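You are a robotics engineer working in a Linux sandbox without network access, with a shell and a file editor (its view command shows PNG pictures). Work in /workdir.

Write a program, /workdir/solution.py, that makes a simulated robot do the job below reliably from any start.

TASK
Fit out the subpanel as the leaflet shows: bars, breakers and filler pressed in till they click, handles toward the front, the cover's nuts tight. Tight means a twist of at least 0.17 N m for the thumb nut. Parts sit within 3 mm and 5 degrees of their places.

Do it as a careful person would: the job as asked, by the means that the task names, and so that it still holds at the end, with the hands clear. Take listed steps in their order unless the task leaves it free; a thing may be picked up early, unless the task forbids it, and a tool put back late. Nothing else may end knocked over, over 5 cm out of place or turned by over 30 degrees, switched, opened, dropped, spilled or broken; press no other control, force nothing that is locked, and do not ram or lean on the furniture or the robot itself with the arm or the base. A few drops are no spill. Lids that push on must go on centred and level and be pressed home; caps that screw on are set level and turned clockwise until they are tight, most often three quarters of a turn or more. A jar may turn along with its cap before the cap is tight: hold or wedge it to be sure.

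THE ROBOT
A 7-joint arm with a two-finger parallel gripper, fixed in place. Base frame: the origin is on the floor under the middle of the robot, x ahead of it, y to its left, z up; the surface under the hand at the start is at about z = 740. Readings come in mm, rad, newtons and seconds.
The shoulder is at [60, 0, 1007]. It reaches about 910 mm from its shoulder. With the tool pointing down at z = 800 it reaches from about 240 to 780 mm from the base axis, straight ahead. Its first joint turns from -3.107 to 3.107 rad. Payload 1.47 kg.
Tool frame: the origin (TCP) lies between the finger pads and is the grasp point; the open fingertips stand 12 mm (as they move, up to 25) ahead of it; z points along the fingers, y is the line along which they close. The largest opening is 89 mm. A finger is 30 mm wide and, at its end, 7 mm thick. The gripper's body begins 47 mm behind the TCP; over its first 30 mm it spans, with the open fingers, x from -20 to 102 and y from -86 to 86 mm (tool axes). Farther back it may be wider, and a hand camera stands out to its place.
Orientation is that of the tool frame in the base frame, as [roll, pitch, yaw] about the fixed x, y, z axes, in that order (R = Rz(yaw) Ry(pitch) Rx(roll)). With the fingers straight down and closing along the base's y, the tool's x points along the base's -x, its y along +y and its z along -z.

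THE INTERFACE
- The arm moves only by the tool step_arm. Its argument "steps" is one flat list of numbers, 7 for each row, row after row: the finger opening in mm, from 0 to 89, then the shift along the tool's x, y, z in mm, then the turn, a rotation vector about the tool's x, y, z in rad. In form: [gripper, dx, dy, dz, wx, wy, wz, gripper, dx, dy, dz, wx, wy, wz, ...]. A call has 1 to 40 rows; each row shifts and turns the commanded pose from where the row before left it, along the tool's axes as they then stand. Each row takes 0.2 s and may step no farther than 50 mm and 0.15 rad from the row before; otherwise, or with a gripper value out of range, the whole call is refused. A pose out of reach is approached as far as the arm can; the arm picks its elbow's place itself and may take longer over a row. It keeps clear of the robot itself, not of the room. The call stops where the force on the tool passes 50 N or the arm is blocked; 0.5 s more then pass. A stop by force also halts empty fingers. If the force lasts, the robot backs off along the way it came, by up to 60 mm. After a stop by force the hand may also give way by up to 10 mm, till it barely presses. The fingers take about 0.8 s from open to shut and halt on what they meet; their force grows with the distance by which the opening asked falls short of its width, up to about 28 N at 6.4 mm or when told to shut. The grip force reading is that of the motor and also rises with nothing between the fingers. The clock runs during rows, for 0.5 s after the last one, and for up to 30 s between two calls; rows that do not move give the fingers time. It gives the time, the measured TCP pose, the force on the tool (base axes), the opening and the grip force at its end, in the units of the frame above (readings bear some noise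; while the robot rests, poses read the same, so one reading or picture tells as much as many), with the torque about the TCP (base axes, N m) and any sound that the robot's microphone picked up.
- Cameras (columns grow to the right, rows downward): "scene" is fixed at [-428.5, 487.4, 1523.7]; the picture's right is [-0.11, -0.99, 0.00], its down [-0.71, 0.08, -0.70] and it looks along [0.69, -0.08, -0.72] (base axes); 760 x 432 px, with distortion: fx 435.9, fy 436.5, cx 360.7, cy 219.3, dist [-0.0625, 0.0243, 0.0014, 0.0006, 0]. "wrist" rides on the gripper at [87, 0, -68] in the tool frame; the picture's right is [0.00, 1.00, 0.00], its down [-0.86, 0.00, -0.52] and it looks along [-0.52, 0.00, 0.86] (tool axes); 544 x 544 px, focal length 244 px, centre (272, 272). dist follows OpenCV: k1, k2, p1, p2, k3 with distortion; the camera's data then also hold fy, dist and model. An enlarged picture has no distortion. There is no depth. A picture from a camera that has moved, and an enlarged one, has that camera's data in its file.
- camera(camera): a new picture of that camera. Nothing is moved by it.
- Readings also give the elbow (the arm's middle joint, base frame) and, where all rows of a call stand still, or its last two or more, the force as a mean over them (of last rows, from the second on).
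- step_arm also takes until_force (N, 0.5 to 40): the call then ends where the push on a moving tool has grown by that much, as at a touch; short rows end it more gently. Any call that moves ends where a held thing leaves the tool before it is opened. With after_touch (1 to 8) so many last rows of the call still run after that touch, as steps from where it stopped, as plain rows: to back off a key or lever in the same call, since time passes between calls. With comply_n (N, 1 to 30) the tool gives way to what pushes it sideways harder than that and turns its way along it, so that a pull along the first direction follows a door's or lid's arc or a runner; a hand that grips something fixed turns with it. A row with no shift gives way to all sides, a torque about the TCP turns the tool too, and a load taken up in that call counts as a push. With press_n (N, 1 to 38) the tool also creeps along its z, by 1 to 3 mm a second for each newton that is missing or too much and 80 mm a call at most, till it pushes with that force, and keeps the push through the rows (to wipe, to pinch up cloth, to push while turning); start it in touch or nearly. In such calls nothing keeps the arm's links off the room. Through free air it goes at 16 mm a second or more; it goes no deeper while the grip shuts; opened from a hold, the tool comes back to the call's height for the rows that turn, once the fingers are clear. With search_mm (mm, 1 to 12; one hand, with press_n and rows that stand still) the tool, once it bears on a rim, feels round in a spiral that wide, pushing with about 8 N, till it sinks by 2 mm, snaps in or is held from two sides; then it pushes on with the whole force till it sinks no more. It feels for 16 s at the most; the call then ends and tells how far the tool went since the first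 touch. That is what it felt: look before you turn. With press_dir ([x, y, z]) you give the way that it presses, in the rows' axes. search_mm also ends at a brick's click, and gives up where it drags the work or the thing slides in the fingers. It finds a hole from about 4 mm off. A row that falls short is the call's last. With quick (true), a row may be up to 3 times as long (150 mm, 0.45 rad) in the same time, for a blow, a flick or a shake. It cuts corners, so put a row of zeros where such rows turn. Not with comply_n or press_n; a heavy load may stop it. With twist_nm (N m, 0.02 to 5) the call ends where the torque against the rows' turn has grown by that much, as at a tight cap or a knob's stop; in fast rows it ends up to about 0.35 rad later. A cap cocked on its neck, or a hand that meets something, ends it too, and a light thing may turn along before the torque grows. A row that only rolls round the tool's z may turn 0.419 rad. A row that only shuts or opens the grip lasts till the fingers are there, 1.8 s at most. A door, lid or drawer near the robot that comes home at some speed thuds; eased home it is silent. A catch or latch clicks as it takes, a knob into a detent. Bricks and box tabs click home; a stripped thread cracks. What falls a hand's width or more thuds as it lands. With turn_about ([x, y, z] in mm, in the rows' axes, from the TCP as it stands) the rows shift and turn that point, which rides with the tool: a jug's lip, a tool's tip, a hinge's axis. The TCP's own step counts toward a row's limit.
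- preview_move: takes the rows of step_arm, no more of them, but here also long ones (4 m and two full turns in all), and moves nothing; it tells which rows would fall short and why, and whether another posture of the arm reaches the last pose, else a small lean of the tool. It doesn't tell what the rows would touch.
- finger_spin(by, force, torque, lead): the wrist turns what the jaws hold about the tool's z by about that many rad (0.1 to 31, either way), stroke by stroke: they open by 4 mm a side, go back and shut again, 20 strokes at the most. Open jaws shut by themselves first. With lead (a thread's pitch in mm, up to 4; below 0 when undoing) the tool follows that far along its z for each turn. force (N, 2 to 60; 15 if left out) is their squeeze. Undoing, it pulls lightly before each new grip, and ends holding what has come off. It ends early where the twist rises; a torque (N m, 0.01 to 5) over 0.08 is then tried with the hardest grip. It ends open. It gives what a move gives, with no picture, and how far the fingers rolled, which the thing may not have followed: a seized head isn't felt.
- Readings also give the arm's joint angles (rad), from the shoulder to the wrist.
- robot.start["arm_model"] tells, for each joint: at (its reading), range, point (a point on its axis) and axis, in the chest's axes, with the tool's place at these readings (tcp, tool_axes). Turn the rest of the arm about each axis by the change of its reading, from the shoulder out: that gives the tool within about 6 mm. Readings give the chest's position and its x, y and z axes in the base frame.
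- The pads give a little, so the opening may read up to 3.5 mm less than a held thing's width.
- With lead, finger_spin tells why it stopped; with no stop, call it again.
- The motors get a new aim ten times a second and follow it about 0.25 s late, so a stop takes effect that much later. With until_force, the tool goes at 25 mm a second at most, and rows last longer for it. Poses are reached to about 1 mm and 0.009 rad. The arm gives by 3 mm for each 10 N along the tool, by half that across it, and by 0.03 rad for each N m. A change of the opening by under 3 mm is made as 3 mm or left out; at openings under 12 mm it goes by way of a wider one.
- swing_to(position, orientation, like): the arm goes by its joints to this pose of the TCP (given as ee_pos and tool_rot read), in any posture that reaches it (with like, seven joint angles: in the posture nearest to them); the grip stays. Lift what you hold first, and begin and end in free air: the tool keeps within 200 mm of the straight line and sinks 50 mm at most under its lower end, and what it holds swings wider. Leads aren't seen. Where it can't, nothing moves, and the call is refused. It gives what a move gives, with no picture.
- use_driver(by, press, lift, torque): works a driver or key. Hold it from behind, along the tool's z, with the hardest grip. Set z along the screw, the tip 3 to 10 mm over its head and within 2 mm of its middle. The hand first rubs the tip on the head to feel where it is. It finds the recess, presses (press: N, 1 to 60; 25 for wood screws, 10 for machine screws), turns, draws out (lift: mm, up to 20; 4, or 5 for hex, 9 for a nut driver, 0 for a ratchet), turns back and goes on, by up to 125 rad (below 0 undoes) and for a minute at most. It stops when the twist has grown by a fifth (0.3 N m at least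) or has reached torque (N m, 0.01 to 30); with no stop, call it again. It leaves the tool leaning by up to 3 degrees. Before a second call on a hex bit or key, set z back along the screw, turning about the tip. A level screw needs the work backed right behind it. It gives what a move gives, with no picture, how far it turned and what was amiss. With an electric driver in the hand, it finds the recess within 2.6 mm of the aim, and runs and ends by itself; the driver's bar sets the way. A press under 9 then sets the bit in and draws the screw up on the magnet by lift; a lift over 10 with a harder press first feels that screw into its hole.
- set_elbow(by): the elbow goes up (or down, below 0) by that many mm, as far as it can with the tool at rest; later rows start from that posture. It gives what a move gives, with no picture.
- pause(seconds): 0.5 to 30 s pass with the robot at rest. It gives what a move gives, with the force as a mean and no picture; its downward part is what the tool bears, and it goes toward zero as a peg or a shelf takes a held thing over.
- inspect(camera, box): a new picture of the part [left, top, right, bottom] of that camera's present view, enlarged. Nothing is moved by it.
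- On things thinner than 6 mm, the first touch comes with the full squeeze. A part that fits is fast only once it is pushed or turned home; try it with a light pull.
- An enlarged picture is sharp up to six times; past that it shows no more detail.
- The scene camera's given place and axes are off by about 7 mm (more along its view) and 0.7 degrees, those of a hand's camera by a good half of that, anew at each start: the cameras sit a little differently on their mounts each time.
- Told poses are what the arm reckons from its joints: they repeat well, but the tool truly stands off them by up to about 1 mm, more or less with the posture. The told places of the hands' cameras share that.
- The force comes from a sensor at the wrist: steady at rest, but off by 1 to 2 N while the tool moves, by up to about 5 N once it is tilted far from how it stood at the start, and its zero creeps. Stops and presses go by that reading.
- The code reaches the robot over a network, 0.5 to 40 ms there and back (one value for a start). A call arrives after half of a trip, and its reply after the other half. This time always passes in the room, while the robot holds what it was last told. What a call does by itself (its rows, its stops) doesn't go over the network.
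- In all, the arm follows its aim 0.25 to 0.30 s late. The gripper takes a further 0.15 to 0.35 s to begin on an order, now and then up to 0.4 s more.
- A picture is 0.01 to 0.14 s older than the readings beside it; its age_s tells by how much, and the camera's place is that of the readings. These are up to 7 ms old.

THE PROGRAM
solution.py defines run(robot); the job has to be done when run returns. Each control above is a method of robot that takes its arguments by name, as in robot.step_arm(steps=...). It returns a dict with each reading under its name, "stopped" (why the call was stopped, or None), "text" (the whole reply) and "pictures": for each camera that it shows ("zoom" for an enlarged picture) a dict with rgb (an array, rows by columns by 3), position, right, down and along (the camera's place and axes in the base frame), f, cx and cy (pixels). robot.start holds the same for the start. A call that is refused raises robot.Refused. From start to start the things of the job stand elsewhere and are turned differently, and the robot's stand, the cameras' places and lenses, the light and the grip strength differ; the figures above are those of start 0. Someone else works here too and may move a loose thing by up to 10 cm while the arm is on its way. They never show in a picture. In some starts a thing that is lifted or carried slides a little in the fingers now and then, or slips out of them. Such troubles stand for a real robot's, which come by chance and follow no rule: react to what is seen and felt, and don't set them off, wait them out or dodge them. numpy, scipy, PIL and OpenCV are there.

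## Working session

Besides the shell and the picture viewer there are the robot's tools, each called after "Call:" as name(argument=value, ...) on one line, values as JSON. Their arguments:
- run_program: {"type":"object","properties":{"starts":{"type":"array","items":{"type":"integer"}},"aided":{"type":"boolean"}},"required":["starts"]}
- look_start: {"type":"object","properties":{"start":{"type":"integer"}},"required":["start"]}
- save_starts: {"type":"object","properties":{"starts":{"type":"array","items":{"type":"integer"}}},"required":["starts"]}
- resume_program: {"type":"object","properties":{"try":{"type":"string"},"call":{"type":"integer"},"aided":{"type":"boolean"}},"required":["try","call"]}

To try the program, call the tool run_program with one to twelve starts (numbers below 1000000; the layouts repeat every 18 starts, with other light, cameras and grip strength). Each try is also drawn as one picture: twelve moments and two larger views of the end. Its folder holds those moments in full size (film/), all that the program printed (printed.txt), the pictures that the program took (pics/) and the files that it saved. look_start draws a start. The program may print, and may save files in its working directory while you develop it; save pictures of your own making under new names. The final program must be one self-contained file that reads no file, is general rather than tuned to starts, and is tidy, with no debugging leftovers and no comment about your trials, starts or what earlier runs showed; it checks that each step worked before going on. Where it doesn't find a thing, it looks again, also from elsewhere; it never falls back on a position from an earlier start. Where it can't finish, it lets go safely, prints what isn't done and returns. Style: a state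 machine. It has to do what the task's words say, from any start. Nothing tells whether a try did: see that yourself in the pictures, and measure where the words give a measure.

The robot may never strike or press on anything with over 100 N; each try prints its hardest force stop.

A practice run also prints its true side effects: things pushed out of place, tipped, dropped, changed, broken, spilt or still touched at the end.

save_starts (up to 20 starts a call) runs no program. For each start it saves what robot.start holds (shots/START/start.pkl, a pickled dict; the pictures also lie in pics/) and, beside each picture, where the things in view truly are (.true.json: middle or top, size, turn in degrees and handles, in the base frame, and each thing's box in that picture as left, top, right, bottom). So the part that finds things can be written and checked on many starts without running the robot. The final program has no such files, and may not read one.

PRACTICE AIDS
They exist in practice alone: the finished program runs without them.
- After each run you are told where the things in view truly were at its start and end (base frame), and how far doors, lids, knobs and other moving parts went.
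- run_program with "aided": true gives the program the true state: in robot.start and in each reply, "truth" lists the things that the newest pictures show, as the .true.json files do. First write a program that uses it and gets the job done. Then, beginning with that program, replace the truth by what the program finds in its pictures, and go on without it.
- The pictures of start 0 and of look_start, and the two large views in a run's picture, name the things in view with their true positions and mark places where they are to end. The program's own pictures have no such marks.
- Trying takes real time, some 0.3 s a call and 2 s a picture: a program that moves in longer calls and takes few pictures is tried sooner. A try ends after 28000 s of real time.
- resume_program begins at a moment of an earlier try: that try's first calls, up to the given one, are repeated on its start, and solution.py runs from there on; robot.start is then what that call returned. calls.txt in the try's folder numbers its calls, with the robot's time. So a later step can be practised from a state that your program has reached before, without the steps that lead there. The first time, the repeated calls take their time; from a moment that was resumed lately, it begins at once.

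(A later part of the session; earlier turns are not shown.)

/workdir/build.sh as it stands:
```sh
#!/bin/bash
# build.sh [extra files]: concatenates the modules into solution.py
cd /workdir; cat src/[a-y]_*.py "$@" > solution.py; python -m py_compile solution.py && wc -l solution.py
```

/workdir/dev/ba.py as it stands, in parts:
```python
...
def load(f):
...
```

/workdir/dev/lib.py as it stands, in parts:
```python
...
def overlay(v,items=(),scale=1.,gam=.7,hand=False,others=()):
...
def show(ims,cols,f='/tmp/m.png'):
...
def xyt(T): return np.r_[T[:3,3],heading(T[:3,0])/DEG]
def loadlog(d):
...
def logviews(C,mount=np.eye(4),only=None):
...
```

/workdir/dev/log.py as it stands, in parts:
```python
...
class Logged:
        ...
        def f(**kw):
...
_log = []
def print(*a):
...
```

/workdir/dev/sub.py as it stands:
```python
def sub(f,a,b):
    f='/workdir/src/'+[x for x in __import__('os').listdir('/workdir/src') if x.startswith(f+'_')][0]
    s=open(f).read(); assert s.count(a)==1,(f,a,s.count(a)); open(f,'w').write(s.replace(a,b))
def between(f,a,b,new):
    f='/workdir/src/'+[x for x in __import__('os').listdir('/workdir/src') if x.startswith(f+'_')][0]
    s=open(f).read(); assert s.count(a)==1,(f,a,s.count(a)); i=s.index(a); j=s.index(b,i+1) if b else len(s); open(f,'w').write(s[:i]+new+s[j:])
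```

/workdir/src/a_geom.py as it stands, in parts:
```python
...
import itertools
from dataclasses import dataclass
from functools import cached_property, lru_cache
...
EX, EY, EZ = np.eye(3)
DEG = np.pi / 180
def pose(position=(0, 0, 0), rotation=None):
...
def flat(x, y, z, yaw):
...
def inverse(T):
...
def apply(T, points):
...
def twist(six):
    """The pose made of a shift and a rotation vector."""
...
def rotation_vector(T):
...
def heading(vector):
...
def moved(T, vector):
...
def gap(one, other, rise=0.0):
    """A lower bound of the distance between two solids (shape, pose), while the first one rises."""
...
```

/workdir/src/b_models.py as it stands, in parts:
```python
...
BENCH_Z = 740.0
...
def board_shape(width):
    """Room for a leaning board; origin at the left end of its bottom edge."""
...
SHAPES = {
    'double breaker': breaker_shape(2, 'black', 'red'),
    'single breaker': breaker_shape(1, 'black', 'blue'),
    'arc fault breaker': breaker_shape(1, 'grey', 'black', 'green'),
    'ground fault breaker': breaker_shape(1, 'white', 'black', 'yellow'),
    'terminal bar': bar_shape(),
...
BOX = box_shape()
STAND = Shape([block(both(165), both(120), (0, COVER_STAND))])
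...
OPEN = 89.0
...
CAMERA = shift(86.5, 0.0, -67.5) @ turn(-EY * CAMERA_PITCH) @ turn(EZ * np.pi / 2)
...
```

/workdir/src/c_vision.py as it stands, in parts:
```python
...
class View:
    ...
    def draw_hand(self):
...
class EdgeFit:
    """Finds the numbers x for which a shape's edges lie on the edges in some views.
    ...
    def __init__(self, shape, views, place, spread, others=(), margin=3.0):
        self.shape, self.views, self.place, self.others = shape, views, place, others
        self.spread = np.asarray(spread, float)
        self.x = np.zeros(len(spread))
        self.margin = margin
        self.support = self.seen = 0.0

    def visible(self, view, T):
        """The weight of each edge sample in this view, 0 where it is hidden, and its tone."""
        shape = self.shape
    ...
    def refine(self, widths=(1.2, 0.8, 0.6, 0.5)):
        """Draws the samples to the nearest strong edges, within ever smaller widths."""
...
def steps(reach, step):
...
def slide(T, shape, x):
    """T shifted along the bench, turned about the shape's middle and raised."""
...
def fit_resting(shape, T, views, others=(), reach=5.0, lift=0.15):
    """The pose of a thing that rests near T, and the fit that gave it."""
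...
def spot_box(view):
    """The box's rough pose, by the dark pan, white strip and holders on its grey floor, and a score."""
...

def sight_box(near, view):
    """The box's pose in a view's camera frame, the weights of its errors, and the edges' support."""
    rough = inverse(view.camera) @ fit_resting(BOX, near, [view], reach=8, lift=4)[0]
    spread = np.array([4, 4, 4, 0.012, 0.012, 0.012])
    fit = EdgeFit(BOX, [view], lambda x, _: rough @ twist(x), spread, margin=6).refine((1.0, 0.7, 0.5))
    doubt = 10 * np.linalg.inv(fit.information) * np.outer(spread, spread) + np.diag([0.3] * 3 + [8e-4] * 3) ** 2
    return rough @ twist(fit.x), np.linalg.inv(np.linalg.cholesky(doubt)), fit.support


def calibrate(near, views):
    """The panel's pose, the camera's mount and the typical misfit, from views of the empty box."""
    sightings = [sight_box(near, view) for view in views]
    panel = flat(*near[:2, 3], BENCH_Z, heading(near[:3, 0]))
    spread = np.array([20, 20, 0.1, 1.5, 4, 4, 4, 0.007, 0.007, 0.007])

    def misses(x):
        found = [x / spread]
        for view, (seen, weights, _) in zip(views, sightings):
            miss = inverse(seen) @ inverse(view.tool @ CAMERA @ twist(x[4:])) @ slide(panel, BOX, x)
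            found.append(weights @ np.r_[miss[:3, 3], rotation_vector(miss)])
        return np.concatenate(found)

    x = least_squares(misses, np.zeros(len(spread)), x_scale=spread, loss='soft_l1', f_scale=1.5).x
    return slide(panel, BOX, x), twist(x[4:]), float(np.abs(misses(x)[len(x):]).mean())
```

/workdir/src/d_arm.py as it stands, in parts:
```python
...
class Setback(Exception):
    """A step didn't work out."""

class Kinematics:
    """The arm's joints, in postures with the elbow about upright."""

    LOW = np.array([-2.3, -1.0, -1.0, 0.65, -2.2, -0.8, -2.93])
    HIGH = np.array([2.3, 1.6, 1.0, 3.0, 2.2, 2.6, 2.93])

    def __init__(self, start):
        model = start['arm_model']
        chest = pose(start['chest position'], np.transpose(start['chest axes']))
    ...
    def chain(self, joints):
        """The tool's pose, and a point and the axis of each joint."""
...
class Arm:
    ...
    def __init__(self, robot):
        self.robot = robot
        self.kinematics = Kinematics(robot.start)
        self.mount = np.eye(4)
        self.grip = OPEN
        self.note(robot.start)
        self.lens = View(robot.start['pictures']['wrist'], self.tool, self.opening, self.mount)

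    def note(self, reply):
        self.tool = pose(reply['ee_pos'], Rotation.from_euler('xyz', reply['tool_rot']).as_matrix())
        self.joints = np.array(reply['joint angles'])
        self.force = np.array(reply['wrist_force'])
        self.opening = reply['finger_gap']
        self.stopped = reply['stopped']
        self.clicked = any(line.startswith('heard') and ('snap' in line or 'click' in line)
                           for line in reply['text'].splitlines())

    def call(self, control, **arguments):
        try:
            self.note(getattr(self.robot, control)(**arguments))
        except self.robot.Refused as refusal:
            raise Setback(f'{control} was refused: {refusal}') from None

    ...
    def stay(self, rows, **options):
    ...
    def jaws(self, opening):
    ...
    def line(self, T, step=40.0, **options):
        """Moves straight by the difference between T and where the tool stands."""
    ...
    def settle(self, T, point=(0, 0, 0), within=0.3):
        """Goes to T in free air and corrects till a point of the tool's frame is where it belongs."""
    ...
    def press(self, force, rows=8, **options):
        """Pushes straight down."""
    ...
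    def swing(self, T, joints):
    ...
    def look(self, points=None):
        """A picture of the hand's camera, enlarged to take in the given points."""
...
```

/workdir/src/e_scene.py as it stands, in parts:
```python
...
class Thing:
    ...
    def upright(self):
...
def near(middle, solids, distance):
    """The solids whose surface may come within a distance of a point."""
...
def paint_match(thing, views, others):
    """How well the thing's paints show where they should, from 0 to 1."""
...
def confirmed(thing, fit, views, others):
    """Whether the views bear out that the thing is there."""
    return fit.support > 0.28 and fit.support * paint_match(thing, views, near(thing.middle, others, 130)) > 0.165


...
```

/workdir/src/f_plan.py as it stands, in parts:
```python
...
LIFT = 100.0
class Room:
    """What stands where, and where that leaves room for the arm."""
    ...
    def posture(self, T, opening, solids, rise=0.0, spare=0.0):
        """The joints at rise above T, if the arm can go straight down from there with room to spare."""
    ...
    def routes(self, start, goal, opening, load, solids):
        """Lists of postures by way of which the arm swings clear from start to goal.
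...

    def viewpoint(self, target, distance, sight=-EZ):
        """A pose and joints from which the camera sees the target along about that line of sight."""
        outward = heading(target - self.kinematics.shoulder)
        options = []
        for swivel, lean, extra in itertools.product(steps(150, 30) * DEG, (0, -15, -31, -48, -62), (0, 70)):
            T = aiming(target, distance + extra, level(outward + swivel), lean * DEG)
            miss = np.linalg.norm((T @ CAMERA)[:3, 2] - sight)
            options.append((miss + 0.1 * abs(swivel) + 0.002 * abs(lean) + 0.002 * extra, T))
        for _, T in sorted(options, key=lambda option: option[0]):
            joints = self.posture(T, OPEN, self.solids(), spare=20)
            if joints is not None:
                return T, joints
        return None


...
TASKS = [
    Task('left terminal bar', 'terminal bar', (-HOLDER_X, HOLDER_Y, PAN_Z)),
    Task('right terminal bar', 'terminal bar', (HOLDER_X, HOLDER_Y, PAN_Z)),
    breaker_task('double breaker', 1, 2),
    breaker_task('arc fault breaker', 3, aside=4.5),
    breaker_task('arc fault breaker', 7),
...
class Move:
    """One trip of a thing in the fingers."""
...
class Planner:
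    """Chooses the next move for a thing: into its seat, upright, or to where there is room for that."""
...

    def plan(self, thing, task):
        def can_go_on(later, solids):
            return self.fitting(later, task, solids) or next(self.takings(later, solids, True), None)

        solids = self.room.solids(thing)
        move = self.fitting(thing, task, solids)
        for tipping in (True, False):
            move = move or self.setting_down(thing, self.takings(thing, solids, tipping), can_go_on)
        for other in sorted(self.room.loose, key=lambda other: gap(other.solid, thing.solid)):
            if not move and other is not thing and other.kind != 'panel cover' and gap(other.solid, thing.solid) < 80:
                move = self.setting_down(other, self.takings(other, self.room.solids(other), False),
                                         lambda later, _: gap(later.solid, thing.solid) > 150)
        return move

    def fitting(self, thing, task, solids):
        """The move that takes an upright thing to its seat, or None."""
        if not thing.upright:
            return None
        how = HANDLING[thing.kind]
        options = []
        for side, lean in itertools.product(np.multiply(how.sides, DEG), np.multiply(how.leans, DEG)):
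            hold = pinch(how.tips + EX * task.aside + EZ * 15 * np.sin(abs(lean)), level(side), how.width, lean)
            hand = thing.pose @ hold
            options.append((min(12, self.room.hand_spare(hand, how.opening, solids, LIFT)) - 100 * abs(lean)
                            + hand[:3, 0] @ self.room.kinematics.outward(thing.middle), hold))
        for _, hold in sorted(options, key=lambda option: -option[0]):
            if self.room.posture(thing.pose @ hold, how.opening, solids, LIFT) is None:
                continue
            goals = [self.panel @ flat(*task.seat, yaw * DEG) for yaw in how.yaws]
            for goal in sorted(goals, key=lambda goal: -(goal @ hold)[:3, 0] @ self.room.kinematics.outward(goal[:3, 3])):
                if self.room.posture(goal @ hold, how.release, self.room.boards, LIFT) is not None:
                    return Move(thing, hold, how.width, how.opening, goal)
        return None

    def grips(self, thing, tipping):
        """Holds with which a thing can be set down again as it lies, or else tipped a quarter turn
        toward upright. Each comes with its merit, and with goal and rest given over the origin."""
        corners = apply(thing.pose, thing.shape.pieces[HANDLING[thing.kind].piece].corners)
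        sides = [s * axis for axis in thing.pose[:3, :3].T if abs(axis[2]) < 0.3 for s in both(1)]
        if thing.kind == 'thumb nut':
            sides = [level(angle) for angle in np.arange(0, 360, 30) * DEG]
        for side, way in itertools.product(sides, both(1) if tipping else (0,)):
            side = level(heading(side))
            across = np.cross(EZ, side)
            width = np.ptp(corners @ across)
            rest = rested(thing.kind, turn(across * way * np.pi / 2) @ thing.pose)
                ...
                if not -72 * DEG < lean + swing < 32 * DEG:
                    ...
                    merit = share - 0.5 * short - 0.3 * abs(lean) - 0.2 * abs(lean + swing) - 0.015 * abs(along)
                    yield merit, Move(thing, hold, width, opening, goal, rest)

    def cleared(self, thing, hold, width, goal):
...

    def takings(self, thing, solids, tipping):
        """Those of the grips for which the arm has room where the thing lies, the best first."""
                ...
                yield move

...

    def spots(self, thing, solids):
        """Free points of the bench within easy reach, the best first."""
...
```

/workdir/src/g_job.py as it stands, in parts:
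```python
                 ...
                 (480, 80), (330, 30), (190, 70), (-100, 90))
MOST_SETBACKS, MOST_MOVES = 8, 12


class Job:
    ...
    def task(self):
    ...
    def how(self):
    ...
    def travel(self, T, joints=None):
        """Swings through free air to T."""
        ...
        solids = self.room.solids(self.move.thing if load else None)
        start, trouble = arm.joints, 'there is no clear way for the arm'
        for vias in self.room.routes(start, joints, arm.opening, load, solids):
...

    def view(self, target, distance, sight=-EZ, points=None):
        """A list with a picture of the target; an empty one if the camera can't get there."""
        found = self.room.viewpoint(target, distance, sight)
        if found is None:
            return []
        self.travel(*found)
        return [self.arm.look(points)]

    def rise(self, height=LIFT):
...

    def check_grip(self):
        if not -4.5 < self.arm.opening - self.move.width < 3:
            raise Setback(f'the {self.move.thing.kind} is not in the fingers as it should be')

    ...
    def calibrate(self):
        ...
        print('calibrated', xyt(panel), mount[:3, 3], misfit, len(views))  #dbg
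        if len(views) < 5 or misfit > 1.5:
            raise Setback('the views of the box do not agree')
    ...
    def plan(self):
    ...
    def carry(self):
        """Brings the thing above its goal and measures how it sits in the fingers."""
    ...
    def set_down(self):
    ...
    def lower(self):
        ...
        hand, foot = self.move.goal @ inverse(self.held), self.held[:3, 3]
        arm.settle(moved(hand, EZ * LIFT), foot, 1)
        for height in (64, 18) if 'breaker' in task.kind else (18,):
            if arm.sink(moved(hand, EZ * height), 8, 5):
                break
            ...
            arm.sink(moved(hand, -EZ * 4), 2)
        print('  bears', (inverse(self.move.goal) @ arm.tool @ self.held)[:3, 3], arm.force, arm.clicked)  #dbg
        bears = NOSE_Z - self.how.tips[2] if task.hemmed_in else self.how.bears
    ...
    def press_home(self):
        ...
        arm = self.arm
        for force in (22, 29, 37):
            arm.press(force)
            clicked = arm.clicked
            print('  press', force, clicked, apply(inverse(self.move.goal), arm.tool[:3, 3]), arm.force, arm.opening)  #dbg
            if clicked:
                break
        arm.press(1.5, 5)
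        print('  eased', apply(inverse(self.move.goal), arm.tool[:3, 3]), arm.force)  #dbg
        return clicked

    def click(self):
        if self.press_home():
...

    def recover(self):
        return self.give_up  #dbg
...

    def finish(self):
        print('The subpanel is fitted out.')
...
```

Call:
run_program(starts=[9,1])

```text
start 9: the program ran to its end; ended at 37 s after 31 calls; force stops 0; side effects: none; picture: runs/013_start9/film.png
truly, at the start (base frame, mm): panel cover middle [617.0, 410.0, 769.0], turned 12.0 degrees; terminal bar middle [445.0, 208.0, 745.0], turned 45.0 degrees; terminal bar middle [472.0, 56.0, 745.0], turned -87.0 degrees; double breaker middle [729.0, -232.0, 774.0], turned -98.0 degrees; arc fault breaker middle [594.0, -55.0, 774.0], turned -88.0 degrees; single breaker middle [748.0, -140.0, 774.0], turned -92.0 degrees; ground fault breaker middle [579.0, -249.0, 774.0], turned -64.0 degrees; single breaker middle [610.0, -130.0, 774.0], turned -59.0 degrees; arc fault breaker middle [745.0, -49.0, 774.0], turned -106.0 degrees; filler plate middle [445.0, -176.0, 750.0], turned -14.0 degrees; thumb nut middle [464.0, -27.0, 747.0], turned -73.0 degrees; thumb nut middle [532.0, -177.0, 747.0], turned -155.0 degrees
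truly, at the end (base frame, mm): panel cover middle [617.0, 410.0, 769.0], turned 12.0 degrees; terminal bar middle [445.0, 208.0, 745.0], turned 45.0 degrees; terminal bar middle [472.0, 56.0, 745.0], turned -87.0 degrees; double breaker middle [729.0, -232.0, 774.0], turned -98.0 degrees; arc fault breaker middle [594.0, -55.0, 774.0], turned -88.0 degrees; single breaker middle [748.0, -140.0, 774.0], turned -92.0 degrees; ground fault breaker middle [579.0, -249.0, 774.0], turned -64.0 degrees; single breaker middle [610.0, -130.0, 774.0], turned -59.0 degrees; arc fault breaker middle [745.0, -49.0, 774.0], turned -106.0 degrees; filler plate middle [445.0, -176.0, 750.0], turned -14.0 degrees; thumb nut middle [464.0, -27.0, 747.0], turned -73.0 degrees; thumb nut middle [532.0, -177.0, 747.0], turned -155.0 degrees; subpanel leaflet middle [921.0, 251.0, 873.0], turned -93.0 degrees
[31] calibrated [629.87 149.99 740.16 -89.98] [-2.37 -6.76 -1.57] 2.0949814646486327 9
[31] Setback in calibrate: the views of the box do not agree
[31] Not done: left terminal bar, right terminal bar, double breaker in slot 1-2, arc fault breaker in slot 3, arc fault breaker in slot 7, single breaker in slot 4, ground fault breaker in slot 5, single breaker in slot 6, cover, left thumb nut, right thumb nut, filler in slot 8
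cpu 2 calls 32 pics 11

start 1: the program ran to its end; ended at 49 s after 41 calls; force stops 0; side effects: none; picture: runs/013_start1/film.png
truly, at the start (base frame, mm): panel cover middle [450.0, 295.0, 769.0], turned -180.0 degrees; terminal bar middle [297.0, 58.0, 745.0], turned 139.0 degrees; terminal bar middle [301.0, -91.0, 745.0], turned -19.0 degrees; double breaker middle [578.0, -372.0, 774.0], turned -68.0 degrees; arc fault breaker middle [392.0, -185.0, 774.0], turned -93.0 degrees; single breaker middle [462.0, -240.0, 774.0], turned -93.0 degrees; ground fault breaker middle [308.0, -377.0, 752.0], turned -45.0 degrees; single breaker middle [448.0, -318.0, 774.0], turned -90.0 degrees; arc fault breaker middle [581.0, -220.0, 752.0], turned -121.0 degrees; filler plate middle [474.0, -452.0, 750.0], turned -29.0 degrees; thumb nut middle [279.0, -208.0, 747.0], turned -79.0 degrees; thumb nut middle [288.0, -149.0, 747.0], turned -155.0 degrees
truly, at the end (base frame, mm): panel cover middle [450.0, 295.0, 769.0], turned -180.0 degrees; terminal bar middle [297.0, 58.0, 745.0], turned 139.0 degrees; terminal bar middle [301.0, -91.0, 745.0], turned -19.0 degrees; double breaker middle [578.0, -372.0, 774.0], turned -68.0 degrees; arc fault breaker middle [392.0, -185.0, 774.0], turned -93.0 degrees; single breaker middle [462.0, -240.0, 774.0], turned -93.0 degrees; ground fault breaker middle [308.0, -377.0, 752.0], turned -45.0 degrees; single breaker middle [448.0, -318.0, 774.0], turned -90.0 degrees; arc fault breaker middle [581.0, -220.0, 752.0], turned -121.0 degrees; thumb nut middle [279.0, -208.0, 747.0], turned -79.0 degrees; thumb nut middle [288.0, -149.0, 747.0], turned -155.0 degrees
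[31] calibrated [481.09  -1.02 739.55 -90.05] [ 0.83 -2.66  6.63] 0.8639243903500898 9
[39]   swing trouble swing_to was refused: it found no way there; nothing moved
[41]   swing trouble swing_to was refused: it found no way there; nothing moved
[41] Setback in survey: swing_to was refused: it found no way there; nothing moved
[41] Not done: left terminal bar, right terminal bar, double breaker in slot 1-2, arc fault breaker in slot 3, arc fault breaker in slot 7, single breaker in slot 4, ground fault breaker in slot 5, single breaker in slot 6, cover, left thumb nut, right thumb nut, filler in slot 8
cpu 2 calls 42 pics 13
```

```bash
cd /workdir; cat > dev/calls.py <<'E'
exec(open('/workdir/dev/lib.py').read())
C=loadlog(sys.argv[1]); a,b=int(sys.argv[2]),int(sys.argv[3])
for i in range(a,min(b+1,len(C))):
    n,kw,r=C[i]
    k={x:(np.round(y,2).tolist() if x!='steps' else (len(y)//7,y[0],np.round(np.reshape(y,(-1,7))[:,1:].sum(0),2).tolist())) for x,y in kw.items() if x not in('camera','orientation','press_dir')}
    if n in('pause',): continue
    print(i,n,k,'->',r if isinstance(r,str) else [r.get(x) for x in ('ee_pos','wrist_force','finger_gap')+(('joint angles',) if len(sys.argv)>4 else ())]+[(r['stopped'] or '')[:90]]+[l[:160] for l in r['text'].split('\n') if l.split(':')[0] not in ('time_s','ee_pos','tool_rot','wrist_force','moment','finger_gap','finger_force','joint angles','elbow','chest position','chest axes',"joints allow a turn about the tool's z of") and not l.startswith(('stopped','mean')) and 'ee_pos' in r])
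E
python dev/calls.py 013_start1 32 41 q; cat > /tmp/c.py <<'E'
exec(open('/workdir/dev/lib.py').read())
C=loadlog('013_start9'); V=logviews(C); B=[v for v in V if v.kind=='inspect']
T,s=spot_box(V[0]); print(s,xyt(T)); T,f=fit_resting(BOX,T,B[:1],reach=14,lift=10); print(xyt(T),f.support)
ims=[]
for v in B:
    S,w,su=sight_box(T,v); print(xyt(v.camera@S),su); ims.append(overlay(v,[(BOX,v.camera@S)],.75))
show(ims,3)
E
rm -f /tmp/m.png; python /tmp/c.py
```

```text
32 step_arm {'steps': (1, 89.0, [0.0, 0.0, 0.0, 0.0, 0.0, 0.0])} -> [[423.5, 54.9, 983.5], [-0.4, 0.0, 0.0], 88.8, [0.173, -0.354, -0.021, 2.346, -0.009, 1.15, -2.197], '']
33 swing_to {'position': [451.11, 305.35, 1037.14], 'like': [0.66, -0.29, 0.0, 2.36, -0.0, 0.54, 0.0]} -> [[450.8, 305.6, 1036.7], [-0.9, 0.4, 0.5], 88.8, [0.627, -0.293, 0.035, 2.356, 0.017, 0.538, -0.007], '']
35 camera {} -> [None, None, None, None, '']
36 swing_to {'position': [289.25, 150.43, 1037.14], 'like': [0.99, -0.8, 0.04, 2.58, -0.52, 1.41, 1.7]} -> [[288.7, 150.7, 1036.6], [-0.1, 0.8, 0.1], 88.8, [0.93, -0.81, 0.079, 2.588, -0.497, 1.384, 1.672], '']
38 camera {} -> [None, None, None, None, '']
39 swing_to {'position': [289.58, -142.98, 1037.14], 'like': [-0.97, -0.81, -0.04, 2.59, 0.52, 1.42, -1.7]} -> it found no way there; nothing moved
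40 swing_to {'position': [301.1, 1.53, 1033.01], 'like': [-0.02, -0.93, 0.02, 2.59, 0.01, 1.4, -0.02]} -> [[301.3, 1.2, 1033.6], [0.3, 0.1, -0.4], 88.8, [-0.019, -0.932, 0.019, 2.585, 0.012, 1.401, -0.016], '']
41 swing_to {'position': [289.58, -142.98, 1037.14], 'like': [-0.97, -0.81, -0.04, 2.59, 0.52, 1.42, -1.7]} -> it found no way there; nothing moved
0.6727333664894104 [623.327 152.879 740.    -88.   ]
[625.284 147.308 738.659 -89.473] 0.7489746381557345
[625.474 147.354 738.923 -89.496] 0.7723356561493625
[628.516 155.541 741.907 -89.706] 0.761745152969414
[632.991 154.959 741.263 -89.743] 0.7462636967019275
[628.328 155.53  738.478 -89.429] 0.759982609662089
[623.097 148.594 739.394 -89.549] 0.751045914549766
[626.027 148.714 738.276 -89.488] 0.7797770704848357
[632.015 144.301 738.558 -89.444] 0.7741704753604656
[631.742 144.339 741.888 -89.571] 0.7543674227486444
[619.308 147.118 740.975 -89.537] 0.3078696353733756
```

View /tmp/m.png

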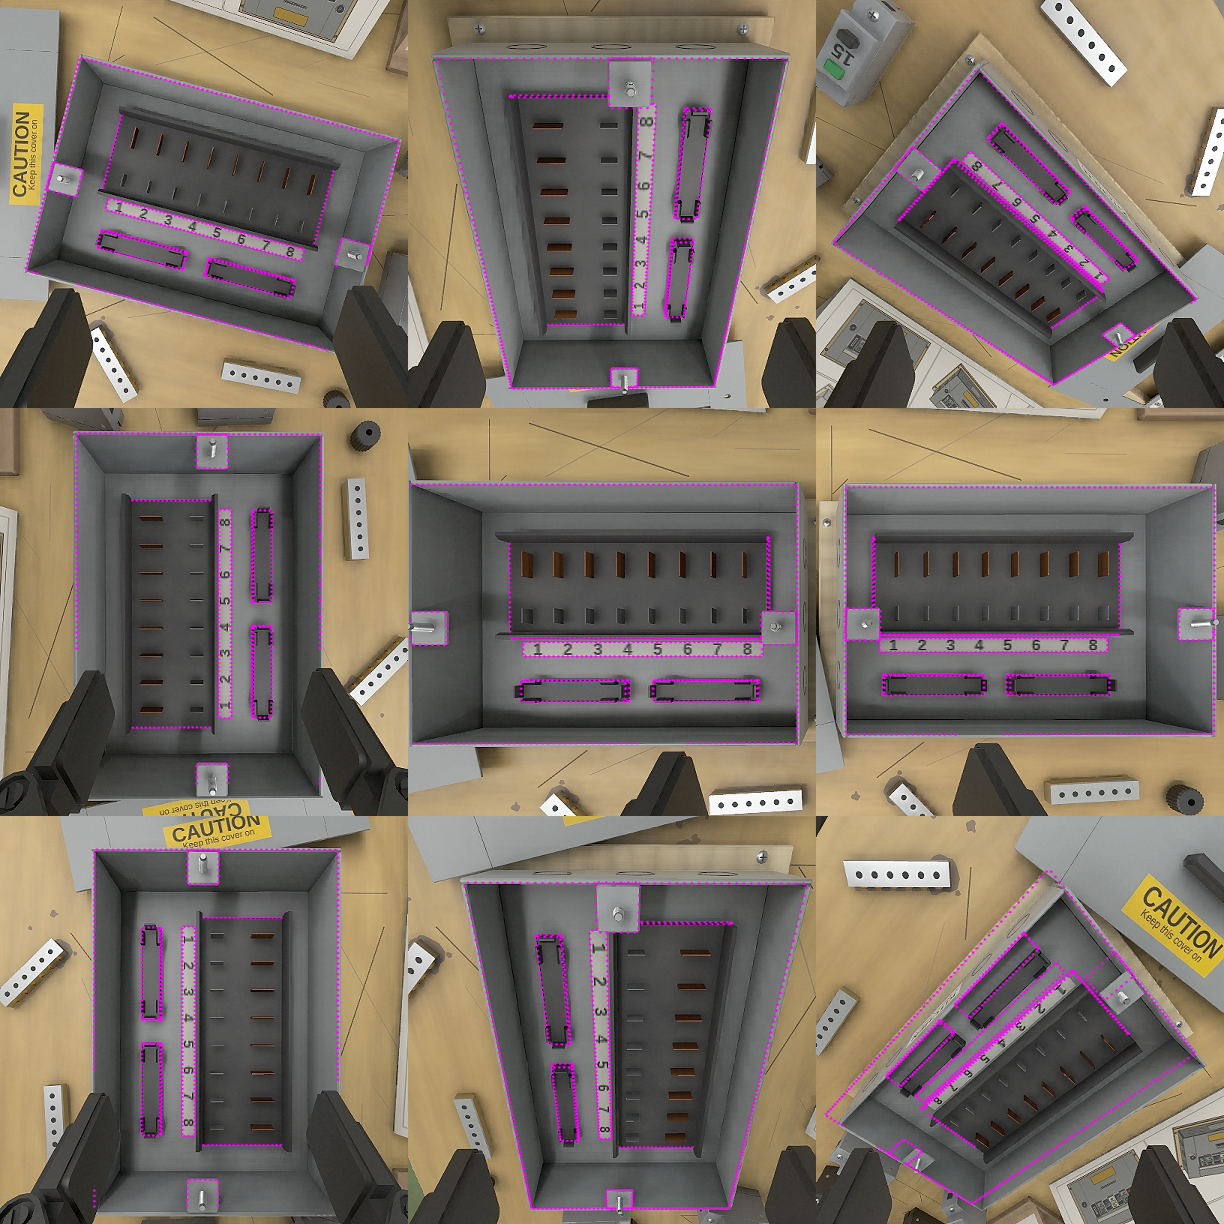

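```bash
cd /workdir; python - <<'E'
exec(open('/workdir/dev/sub.py').read())
between('c','def sight_box(near, view):',None,'''def sight_box(near, view):
    """The box's pose in a view's camera frame, the weights of its errors, and the edges' support."""
    rough = inverse(view.camera) @ fit_resting(BOX, near, [view], reach=14, lift=5)[0]
    spread = np.array([4, 4, 4, 0.012, 0.012, 0.012])
    fit = EdgeFit(BOX, [view], lambda x, _: rough @ twist(x), spread, margin=6).refine((1.0, 0.7, 0.5))
    doubt = 10 * np.linalg.inv(fit.information) * np.outer(spread, spread) + np.diag([0.3] * 3 + [8e-4] * 3) ** 2
    return rough @ twist(fit.x), np.linalg.inv(np.linalg.cholesky(doubt)), fit.support


def calibrate(near, views):
    """The panel's pose, the camera's mount and the typical misfit, from views of the empty box."""
    sightings = [(view, *sight_box(near, view)) for view in views]
    sightings = [sighting for sighting in sightings if sighting[-1] > 0.45]
    if len(sightings) < 5:
        return near, np.eye(4), np.inf
    panel = flat(*near[:2, 3], BENCH_Z, heading(near[:3, 0]))
    spread = np.array([20, 20, 0.1, 1.5, 4, 4, 4, 0.007, 0.007, 0.007])

    def misses(x):
        found = [x / spread]
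        for view, seen, weights, _ in sightings:
            miss = inverse(seen) @ inverse(view.tool @ CAMERA @ twist(x[4:])) @ slide(panel, BOX, x)
            found.append(weights @ np.r_[miss[:3, 3], rotation_vector(miss)])
        return np.concatenate(found)

    x = least_squares(misses, np.zeros(len(spread)), x_scale=spread, loss='soft_l1', f_scale=1.5).x
    return slide(panel, BOX, x), twist(x[4:]), float(np.abs(misses(x)[len(x):]).mean())
''')
sub('c',"        self.support = self.seen = 0.0\n\n    def visible","        self.support = self.seen = 0.0\n        self.information = np.eye(len(spread))\n\n    def visible")
sub('g',"if len(views) < 5 or misfit > 1.5:","if misfit > 1.5:")
sub('f','''    def viewpoint(self, target, distance, sight=-EZ):
        """A pose and joints from which''','''    def viewpoints(self, target, distance, sight=-EZ):
        """Poses and joints from which''')
sub('f','''            if joints is not None:
                return T, joints
        return None
''','''            if joints is not None and joints[1] > -0.7 and joints[5] > 0.2:
                yield T, joints
''')
sub('g','''        found = self.room.viewpoint(target, distance, sight)
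        if found is None:
            return []
        self.travel(*found)
        return [self.arm.look(points)]
''','''        for T, joints in itertools.islice(self.room.viewpoints(target, distance, sight), 0, 15, 3):
            try:
                self.travel(T, joints)
            except NoWay:
                continue
            return [self.arm.look(points)]
        return []
''')
between('g',"        start, trouble = arm.joints","    def view(",'''        for _ in range(2):
            start = arm.joints
            for vias in self.room.routes(start, joints, arm.opening, load, solids):
                try:
                    for via in vias:
                        arm.swing(kinematics.chain(via)[0], via)
                    return arm.swing(T, joints)
                except NoWay:
                    print('  swing refused')  #dbg
                    if arm.joints is not start:
                        break
        raise NoWay('there is no clear way for the arm')

''')
sub('d','''class Kinematics:''','''class NoWay(Setback):
    """A move was not made, because it can't be."""


class Kinematics:''')
sub('d',"raise Setback(f'{control} was refused","raise NoWay(f'{control} was refused")
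E
./build.sh dev/log.py
```

```text
1764 solution.py
```

Call:
run_program(starts=[9,1])

```text
start 9: the program ran to its end; ended at 169 s after 124 calls; force stops 0; side effects: none; picture: runs/014_start9/film.png
truly, at the start (base frame, mm): panel cover middle [617.0, 410.0, 769.0], turned 12.0 degrees; terminal bar middle [445.0, 208.0, 745.0], turned 45.0 degrees; terminal bar middle [472.0, 56.0, 745.0], turned -87.0 degrees; double breaker middle [729.0, -232.0, 774.0], turned -98.0 degrees; arc fault breaker middle [594.0, -55.0, 774.0], turned -88.0 degrees; single breaker middle [748.0, -140.0, 774.0], turned -92.0 degrees; ground fault breaker middle [579.0, -249.0, 774.0], turned -64.0 degrees; single breaker middle [610.0, -130.0, 774.0], turned -59.0 degrees; arc fault breaker middle [745.0, -49.0, 774.0], turned -106.0 degrees; filler plate middle [445.0, -176.0, 750.0], turned -14.0 degrees; thumb nut middle [464.0, -27.0, 747.0], turned -73.0 degrees; thumb nut middle [532.0, -177.0, 747.0], turned -155.0 degrees
truly, at the end (base frame, mm): panel cover middle [617.0, 410.0, 769.0], turned 12.0 degrees; terminal bar middle [445.0, 208.0, 745.0], turned 45.0 degrees; terminal bar middle [479.0, -337.0, 749.0], turned 21.0 degrees; double breaker middle [729.0, -232.0, 774.0], turned -98.0 degrees; arc fault breaker middle [594.0, -55.0, 774.0], turned -88.0 degrees; single breaker middle [748.0, -140.0, 774.0], turned -92.0 degrees; ground fault breaker middle [579.0, -249.0, 774.0], turned -64.0 degrees; single breaker middle [610.0, -130.0, 774.0], turned -59.0 degrees; arc fault breaker middle [745.0, -49.0, 774.0], turned -106.0 degrees; filler plate middle [445.0, -176.0, 750.0], turned -14.0 degrees; thumb nut middle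 [464.0, -27.0, 747.0], turned -73.0 degrees; thumb nut middle [532.0, -177.0, 747.0], turned -155.0 degrees
[31] calibrated [629.99 150.07 740.39 -90.09] [-2.44 -6.66 -2.18] 0.604132961762699 9
[59] survey 9 2 12 of 12
[66] study terminal bar False [ 0.15  0.05 -0.46] 0.68 [0.96, 0.03]
[66] plan terminal bar [ 487.12 -142.54    5.  ] from [  94.72 -158.53    4.54] lean [0, 0] 16
solution.py:398: RuntimeWarning: overflow encountered in multiply
  self.hand = cv2.distanceTransform(1 - self.draw_hand(), cv2.DIST_L2, 3) * 110 / self.f
[69]   hover [-0.16  0.04  0.05] 0.75 156 [ 0.27 -0.04 -0.13  2.4  -0.01  0.78 -1.48]
[73]   take [-0.42 -0.27  0.37] [-1.57  5.01  7.21] 17.9 [-0.2 -0.1 -0.1] [ 0.25  0.21 -0.11  2.45  0.04  0.48 -1.52]
[78]   held [ 0.44 -0.35  3.25] 0.54 111 17.9 [-0.68  0.33 -0.    1.91  0.    0.89 -2.61]
[80]   set down -0.40482075907004855 [-0.5  0.1  0.3] [-0.68  0.52  0.    1.96 -0.    0.67 -2.62]
[91] study terminal bar False [-1.42  0.62 -0.25] 0.66 [0.97, 0.03]
[91] plan terminal bar [ 490. -150.    0.] from [ 489.38 -151.42    4.75] lean [-60, 12] 80
[94]   hover [-0.02  0.44  0.03] 0.79 183 [-1.06  0.37  0.05  2.13  1.36  1.04 -2.39]
[103]   take [0.09 0.01 0.4 ] [-2.99  0.2   0.8 ] 80.2 [-0.9 -0.8 -1. ] [-1.06  0.62  0.06  2.06  1.45  1.   -2.6 ]
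[108]   held [ 0.27 -0.33 56.02] 0.78 132 80.2 [-0.58  0.22 -0.06  2.16 -0.18  0.59 -2.44]
[110]   set down 1.4569437400361949 [ 0.   0.  -0.2] [-0.6   0.44 -0.05  2.19 -0.29  0.35 -2.32]
[121] study terminal bar True [-0.62  2.5   1.07] 0.75 [0.99, 0.5]
[121] plan terminal bar final from [ 487.5  -150.62    9.07] lean [0, 0] 10
[124]   hover [-0.09  0.11  0.04] 0.87 129 [-0.68  0.33  0.01  1.91 -0.    0.91 -1.04]
[124] Setback in approach: the terminal bar is not where it was
[124] Not done: left terminal bar, right terminal bar, double breaker in slot 1-2, arc fault breaker in slot 3, arc fault breaker in slot 7, single breaker in slot 4, ground fault breaker in slot 5, single breaker in slot 6, cover, left thumb nut, right thumb nut, filler in slot 8
cpu 9 calls 125 pics 31

start 1: the program ran to its end; ended at 630 s after 414 calls; force stops 0; side effects: none; picture: runs/014_start1/film.png
truly, at the start (base frame, mm): panel cover middle [450.0, 295.0, 769.0], turned -180.0 degrees; terminal bar middle [297.0, 58.0, 745.0], turned 139.0 degrees; terminal bar middle [301.0, -91.0, 745.0], turned -19.0 degrees; double breaker middle [578.0, -372.0, 774.0], turned -68.0 degrees; arc fault breaker middle [392.0, -185.0, 774.0], turned -93.0 degrees; single breaker middle [462.0, -240.0, 774.0], turned -93.0 degrees; ground fault breaker middle [308.0, -377.0, 752.0], turned -45.0 degrees; single breaker middle [448.0, -318.0, 774.0], turned -90.0 degrees; arc fault breaker middle [581.0, -220.0, 752.0], turned -121.0 degrees; filler plate middle [474.0, -452.0, 750.0], turned -29.0 degrees; thumb nut middle [279.0, -208.0, 747.0], turned -79.0 degrees; thumb nut middle [288.0, -149.0, 747.0], turned -155.0 degrees
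truly, at the end (base frame, mm): panel cover middle [450.0, 295.0, 769.0], turned -180.0 degrees; terminal bar middle [330.0, 500.0, 745.0], turned 32.0 degrees; terminal bar middle [301.0, -91.0, 745.0], turned -19.0 degrees; arc fault breaker middle [392.0, -185.0, 774.0], turned -93.0 degrees; arc fault breaker middle [581.0, -220.0, 752.0], turned -121.0 degrees
ver [-0.11 -0.7   0.02] 0.74 155 [ 1.06  0.43  0.01  1.77 -0.01  0.94 -2.63]
[309]   take [-0.44  0.63 -0.31] [-1.59  6.    2.4 ] 17.9 [-0.2  0.1 -0.2] [ 1.07  0.59 -0.    1.83 -0.01  0.71 -2.62]
[314]   held [ 1.18 -1.51 19.08] 0.52 114 17.9 [ 1.05  0.43  0.03  1.77 -0.02  0.94 -2.61]
[316]   set down -0.6620460393758094 [-0.4  0.2  0. ] [ 1.06  0.59  0.02  1.83 -0.02  0.71 -2.6 ]
[327] study terminal bar False [ 0.66 -0.17 -1.  ] 0.51 [0.97, 0.03]
[327] plan terminal bar [-506.82 -154.18    5.  ] from [-499.83 -149.34    4.  ] lean [0, 0] 16
[330]   hover [ 0.07 -0.3   0.05] 0.73 155 [ 1.06  0.43  0.01  1.77 -0.01  0.94 -2.62]
[339]   take [0.19 0.13 0.65] [ 0.59  0.   -4.7 ] 17.9 [-0.6 -0.2 -0.1] [ 1.07  0.59  0.    1.82 -0.    0.72 -2.62]
[344]   held [ 1.53 -1.53 17.74] 0.51 115 17.9 [ 1.04  0.43  0.03  1.77 -0.02  0.95 -2.6 ]
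[346]   set down -0.8412773689848336 [-0.4 -0.4  0.1] [ 1.06  0.6   0.02  1.82 -0.02  0.72 -2.6 ]
[357] study terminal bar False [ 0.72 -1.1  -0.53] 0.49 [0.97, 0.03]
[357] plan terminal bar [-506.82 -154.18    5.  ] from [-498.9  -149.28    4.47] lean [0, 0] 16
[360]   hover [-0.13 -0.26  0.04] 0.74 155 [ 1.06  0.43  0.01  1.77 -0.    0.94 -2.62]
[369]   take [ 0.18 -0.34 -0.73] [-8.6  -1.98  5.26] 17.9 [-0.8  0.   0.3] [ 1.04  0.6   0.03  1.82 -0.03  0.73 -2.6 ]
[374]   held [ 1.09 -0.72 15.94] 0.5 112 17.9 [ 1.04  0.43  0.03  1.77 -0.01  0.94 -2.62]
[376]   set down -0.28939391758808597 [-0.2 -0.1  0.4] [ 1.06  0.6   0.01  1.82 -0.01  0.72 -2.61]
[387] study terminal bar False [ 0.49  0.39 -0.65] 0.5 [0.97, 0.03]
[387] plan terminal bar [-506.82 -154.18    5.  ] from [-500.39 -149.51    4.35] lean [0, 0] 16
[390]   hover [-0.1  -0.66  0.03] 0.75 155 [ 1.06  0.43  0.01  1.77 -0.01  0.94 -2.62]
[396]   take [-0.09  0.08  0.08] [ 0.59 -0.    1.57] 17.9 [-0.9 -0.4 -0.1] [ 1.04  0.6   0.03  1.83 -0.03  0.72 -2.6 ]
[401]   held [ 1.35 -1.3  19.53] 0.52 115 17.9 [ 1.05  0.43  0.02  1.77 -0.01  0.94 -2.61]
[403]   set down -0.5187749154562198 [-0.2  0.1  0.5] [ 1.06  0.6   0.01  1.82 -0.01  0.72 -2.61]
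[414] study terminal bar False [ 0.85 -0.05 -0.42] 0.5 [0.97, 0.03]
[414] Setback in plan: there is no way to take the terminal bar
[414] Not done: left terminal bar, right terminal bar, double breaker in slot 1-2, arc fault breaker in slot 3, arc fault breaker in slot 7, single breaker in slot 4, ground fault breaker in slot 5, single breaker in slot 6, cover, left thumb nut, right thumb nut, filler in slot 8
cpu 19 calls 415 pics 70
```

```bash
cd /workdir; python - <<'E'
exec(open('/workdir/dev/sub.py').read())
sub('c',"self.hand = cv2.distanceTransform(1 - self.draw_hand(), cv2.DIST_L2, 3) * 110 / self.f","self.hand = np.minimum(cv2.distanceTransform(1 - self.draw_hand(), cv2.DIST_L2, 3), 1e4) * 110 / self.f")
sub('e',"    return fit.support > 0.28 and fit.support * paint_match(thing, views, near(thing.middle, others, 130)) > 0.165","""    paint = paint_match(thing, views, near(thing.middle, others, 130))
    return fit.support > 0.55 or (fit.support > 0.28 and fit.support * paint > 0.165)""")
between('f',"    def plan(self, thing, task):","    def fitting(",'''    def plan(self, thing, task):
        solids = self.room.solids(thing)
        move = self.fitting(thing, task, solids)
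        if move:
            return move

        def fits(later):
            return self.fitting(later, task, solids, 5) or not later.upright

        def takes(move, T, spare=0):
            return self.room.posture(T @ move.hold, move.opening, solids, LIFT, spare) is not None

        flips = self.grips(thing, True)
        move = self.setting_down([flip for flip in flips if takes(flip, thing.pose)], fits)
        if move:
            return move
        if not thing.upright:
            flips = list(itertools.islice((flip for flip in flips if self.setting_down([flip], fits)), 8))
        move = self.moving(thing, fits if thing.upright else lambda later: any(takes(f, later.pose, 5) for f in flips))
        for other in sorted(self.room.loose, key=lambda other: gap(other.solid, thing.solid)):
            if not move and other is not thing and other.kind != 'panel cover' and gap(other.solid, thing.solid) < 80:
                move = self.moving(other, lambda later: gap(later.solid, thing.solid) > 150)
        return move

''')
sub('f',"def fitting(self, thing, task, solids):","def fitting(self, thing, task, solids, spare=0):")
sub('f',"if self.room.posture(thing.pose @ hold, how.opening, solids, LIFT) is None:","if self.room.posture(thing.pose @ hold, how.opening, solids, LIFT, spare) is None:")
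sub('f','''        """Holds with which a thing can be set down again as it lies, or else tipped a quarter turn
        toward upright. Each comes with its merit, and with goal and rest given over the origin."""
''','''        """Moves that set a thing down again as it lies, or else tipped a quarter turn toward
        upright; the best first, with their goal and rest given over the origin."""
        found = {}
''')
sub('f','''                    yield merit, Move(thing, hold, width, opening, goal, rest)
''','''                    like = (round(heading(side), 1), way, lean, along)
                    if like not in found or found[like][0] < merit:
                        found[like] = (merit, Move(thing, hold, width, opening, goal, rest))
        return [move for _, move in sorted(found.values(), key=lambda option: -option[0])]
''')
sub('f',"like = (round(heading(side), 1), way, lean, along)","like = (heading(side), way, lean, short, along)")
between('f',"    def takings(","    def spots(",'''    def moving(self, thing, good):
        """A move that sets a thing down as it lies, but in a good place; or None."""
        solids = self.room.solids(thing)
        return self.setting_down([move for move in self.grips(thing, False) if self.room.posture(
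            thing.pose @ move.hold, move.opening, solids, LIFT) is not None], good)

    def setting_down(self, moves, good):
        """The first of some moves of one thing for which there is a good place on the bench, or None."""
        if not moves:
            return None
        thing = moves[0].thing
        solids = self.room.solids(thing)
        for spare, move, spot in itertools.product((12, 0), moves[:12], self.spots(thing, solids)):
            outward = self.room.kinematics.outward(spot)
            facing = heading(outward) - heading((move.goal @ move.hold)[:3, 1]) + np.pi / 2
            for swivel in sorted(steps(150, 30) * DEG, key=abs):
                place = flat(*spot[:2], self.room.floor, facing + swivel)
                if self.room.posture(place @ move.goal @ move.hold, move.opening, solids, LIFT, spare) is None:
                    continue
                if good(Thing(thing.kind, place @ move.rest)):
                    return replace(move, goal=place @ move.goal, rest=place @ move.rest)
        return None

''')
sub('a',"from dataclasses import dataclass","from dataclasses import dataclass, replace")
sub('d','''        self.clicked = any(line''','''        self.clicks += any(line''')
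sub('d','''                           for line in reply''','''                           for line in reply''')
sub('d',"        self.grip = OPEN\n","        self.grip, self.clicks = OPEN, 0\n")
s=open('/workdir/src/g_job.py').read().replace("arm.force, arm.clicked","arm.force, arm.clicks"); open('/workdir/src/g_job.py','w').write(s)
sub('g',"        arm.settle(moved(hand, EZ * LIFT), foot, 1)\n","        arm.settle(moved(hand, EZ * LIFT), foot, 1)\n        arm.clicks = 0\n")
between('g',"        for force in (22, 29, 37):","    def click(",'''        for force in (22, 29, 37):
            arm.press(force)
            print('  press', force, arm.clicks, apply(inverse(self.move.goal), arm.tool[:3, 3]), arm.force, arm.opening)  #dbg
            if arm.clicks:
                break
        arm.press(1.5, 5)
        print('  eased', apply(inverse(self.move.goal), arm.tool[:3, 3]), arm.force)  #dbg
        return arm.clicks > 0

''')
between('g',"    def recover(self):","    def finish(",'''    def back_off(self):
        """Takes the hand straight up out of the work, and notes whether it still holds its thing."""
        arm = self.arm
        arm.stay(2)
        if self.held is not None and not self.gripping():
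            self.held = None
        if self.held is None and 3 < arm.opening and arm.grip == 0:
            arm.jaws(arm.opening + 6)
        height = self.room.floor + 200 - arm.tool[2, 3]
        if height > 0:
            arm.line(moved(arm.tool, EZ * height), 8, until_force=12)

    def recover(self):
        """Puts a held thing back where it was taken; with empty fingers, looks over the bench anew."""
        self.back_off()
        if self.held is not None:
            self.move = replace(self.move, goal=self.move.thing.pose, rest=self.move.thing.pose)
            return self.carry
        return self.survey if self.planner else self.find_box

    def give_up(self):
        try:
            self.back_off()
            if self.held is not None:
                self.recover()()()
        except Setback as setback:
            print(f'Setback in letting go: {setback}')
        print('Not done: ' + ', '.join(task.name for task in self.todo))

''')
sub('g',"                self.recover()()()\n","                self.recover()\n                self.carry()\n                self.set_down()\n")
sub('g','''    def check_grip(self):
        if not -4.5 < self.arm.opening - self.move.width < 3:
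''','''    def gripping(self):
        return self.arm.grip == 0 and -4.5 < self.arm.opening - self.move.width < 3

    def check_grip(self):
        if not self.gripping():
''')
sub('g',"MOST_SETBACKS, MOST_MOVES = 8, 12","MOST_SETBACKS, MOST_MOVES = 8, 12\nMOST_SETBACKS, MOST_MOVES = 2, 6  #dbg")
E
cat >> dev/log.py <<'E'
_plan = Planner.plan
def _logged_plan(self, thing, task):
    r = self.room; t = time.process_time()
    name = lambda s: [k for k, v in SHAPES.items() if v is s][0]
    state = dict(panel=self.panel, clearings=self.clearings, floor=r.floor, fixed=[(name(s), T) for s, T in r.fixed[1:]], boards=[(s.high[0] - 10, T) for s, T in r.boards],
                 stand=[T for s, T in r.stand], loose=[(x.kind, x.pose.copy()) for x in r.loose], thing=r.loose.index(thing), task=TASKS.index(task))
    pickle.dump(state, open('plan%d.pkl' % (len(_log[0].calls) - 1), 'wb'))
    return _plan(self, thing, task)
Planner.plan = _logged_plan
E
cat >> dev/lib.py <<'E'
def loadplan(d,n):
    s=pickle.load(open(f'/workdir/runs/{d}/plan{n}.pkl','rb')); room=Room(Kinematics(loadlog(d)[0][2]))
    room.floor=s['floor']; room.fixed=[(BOX,s['panel'])]+[(SHAPES[k],T) for k,T in s['fixed']]; room.boards=[(board_shape(w),T) for w,T in s['boards']]
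    room.stand=[(STAND,T) for T in s['stand']]; room.loose=[Thing(*x) for x in s['loose']]
    pl=Planner(room,s['panel']); pl.clearings=s['clearings']
    return pl,room.loose[s['thing']],TASKS[s['task']]
def lean_of(T): return round(np.degrees(np.arcsin(-T[2,0])))
E
python /tmp/p.py 012_start{0,3,6}; ./build.sh dev/log.py
```

```text
012_start0
   left termi: lean 0->0 w16 share 0.90 [ -49. -171.]->[ 518. -142.] 0.8s
   left termi: lean -60->12 w80 share 0.45 [ 520. -150.]->[ 520. -150.] 0.2s
   right term: lean 0->0 w16 share 0.93 [  49. -150.]->[ 522. -158.] 0.8s
   right term: lean -60->12 w80 share 0.45 [ 520. -150.]->[ 520. -150.] 0.2s
   double bre: lean 5->-65 w74 share 1.15 [374.  77.]->[460.  60.] 0.2s
012_start3
   left termi: lean 15->-57 w80 share 0.28 [  29. -158.]->[-500. -120.] 0.2s
   right term: lean 0->0 w16 share 0.96 [ -74. -167.]->[-507. -123.] 0.8s
   right term: lean 15->-57 w80 share 0.25 [-500. -120.]->[-500. -120.] 0.2s
   double bre: lean 10->10 w50 share 1.15 [380. 109.]->[ 520. -120.] 1.0s
   ground fau: lean 25->-65 w74 share 0.78 [393. -67.]->[400. -60.] 0.2s
   single bre: lean 20->-64 w74 share 0.75 [295.  87.]->[370. -30.] 0.2s
012_start6
   right term: lean -60->12 w80 share 0.48 [ 131. -169.]->[ 130. -180.] 0.2s
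   double bre OTHER: lean 0->0 w74 share 1.07 [374.   1.]->[ 340. -180.] 2.4s
   double bre OTHER: lean 0->0 w25 share 1.15 [320.  -1.]->[ 460. -150.] 2.5s
   double bre OTHER: lean -40->-40 w25 share 1.10 [306. 106.]->[ 100. -180.] 1.8s
   double bre: lean -20->-20 w46 share 0.67 [379. 107.]->[ -86. -147.] 1.5s
   double bre: lean 30->-60 w74 share 1.15 [ -80. -180.]->[-500. -150.] 0.3s
   arc fault : lean -10->-10 w25 share 1.15 [203. 105.]->[ -80. -180.] 0.5s
1817 solution.py
```

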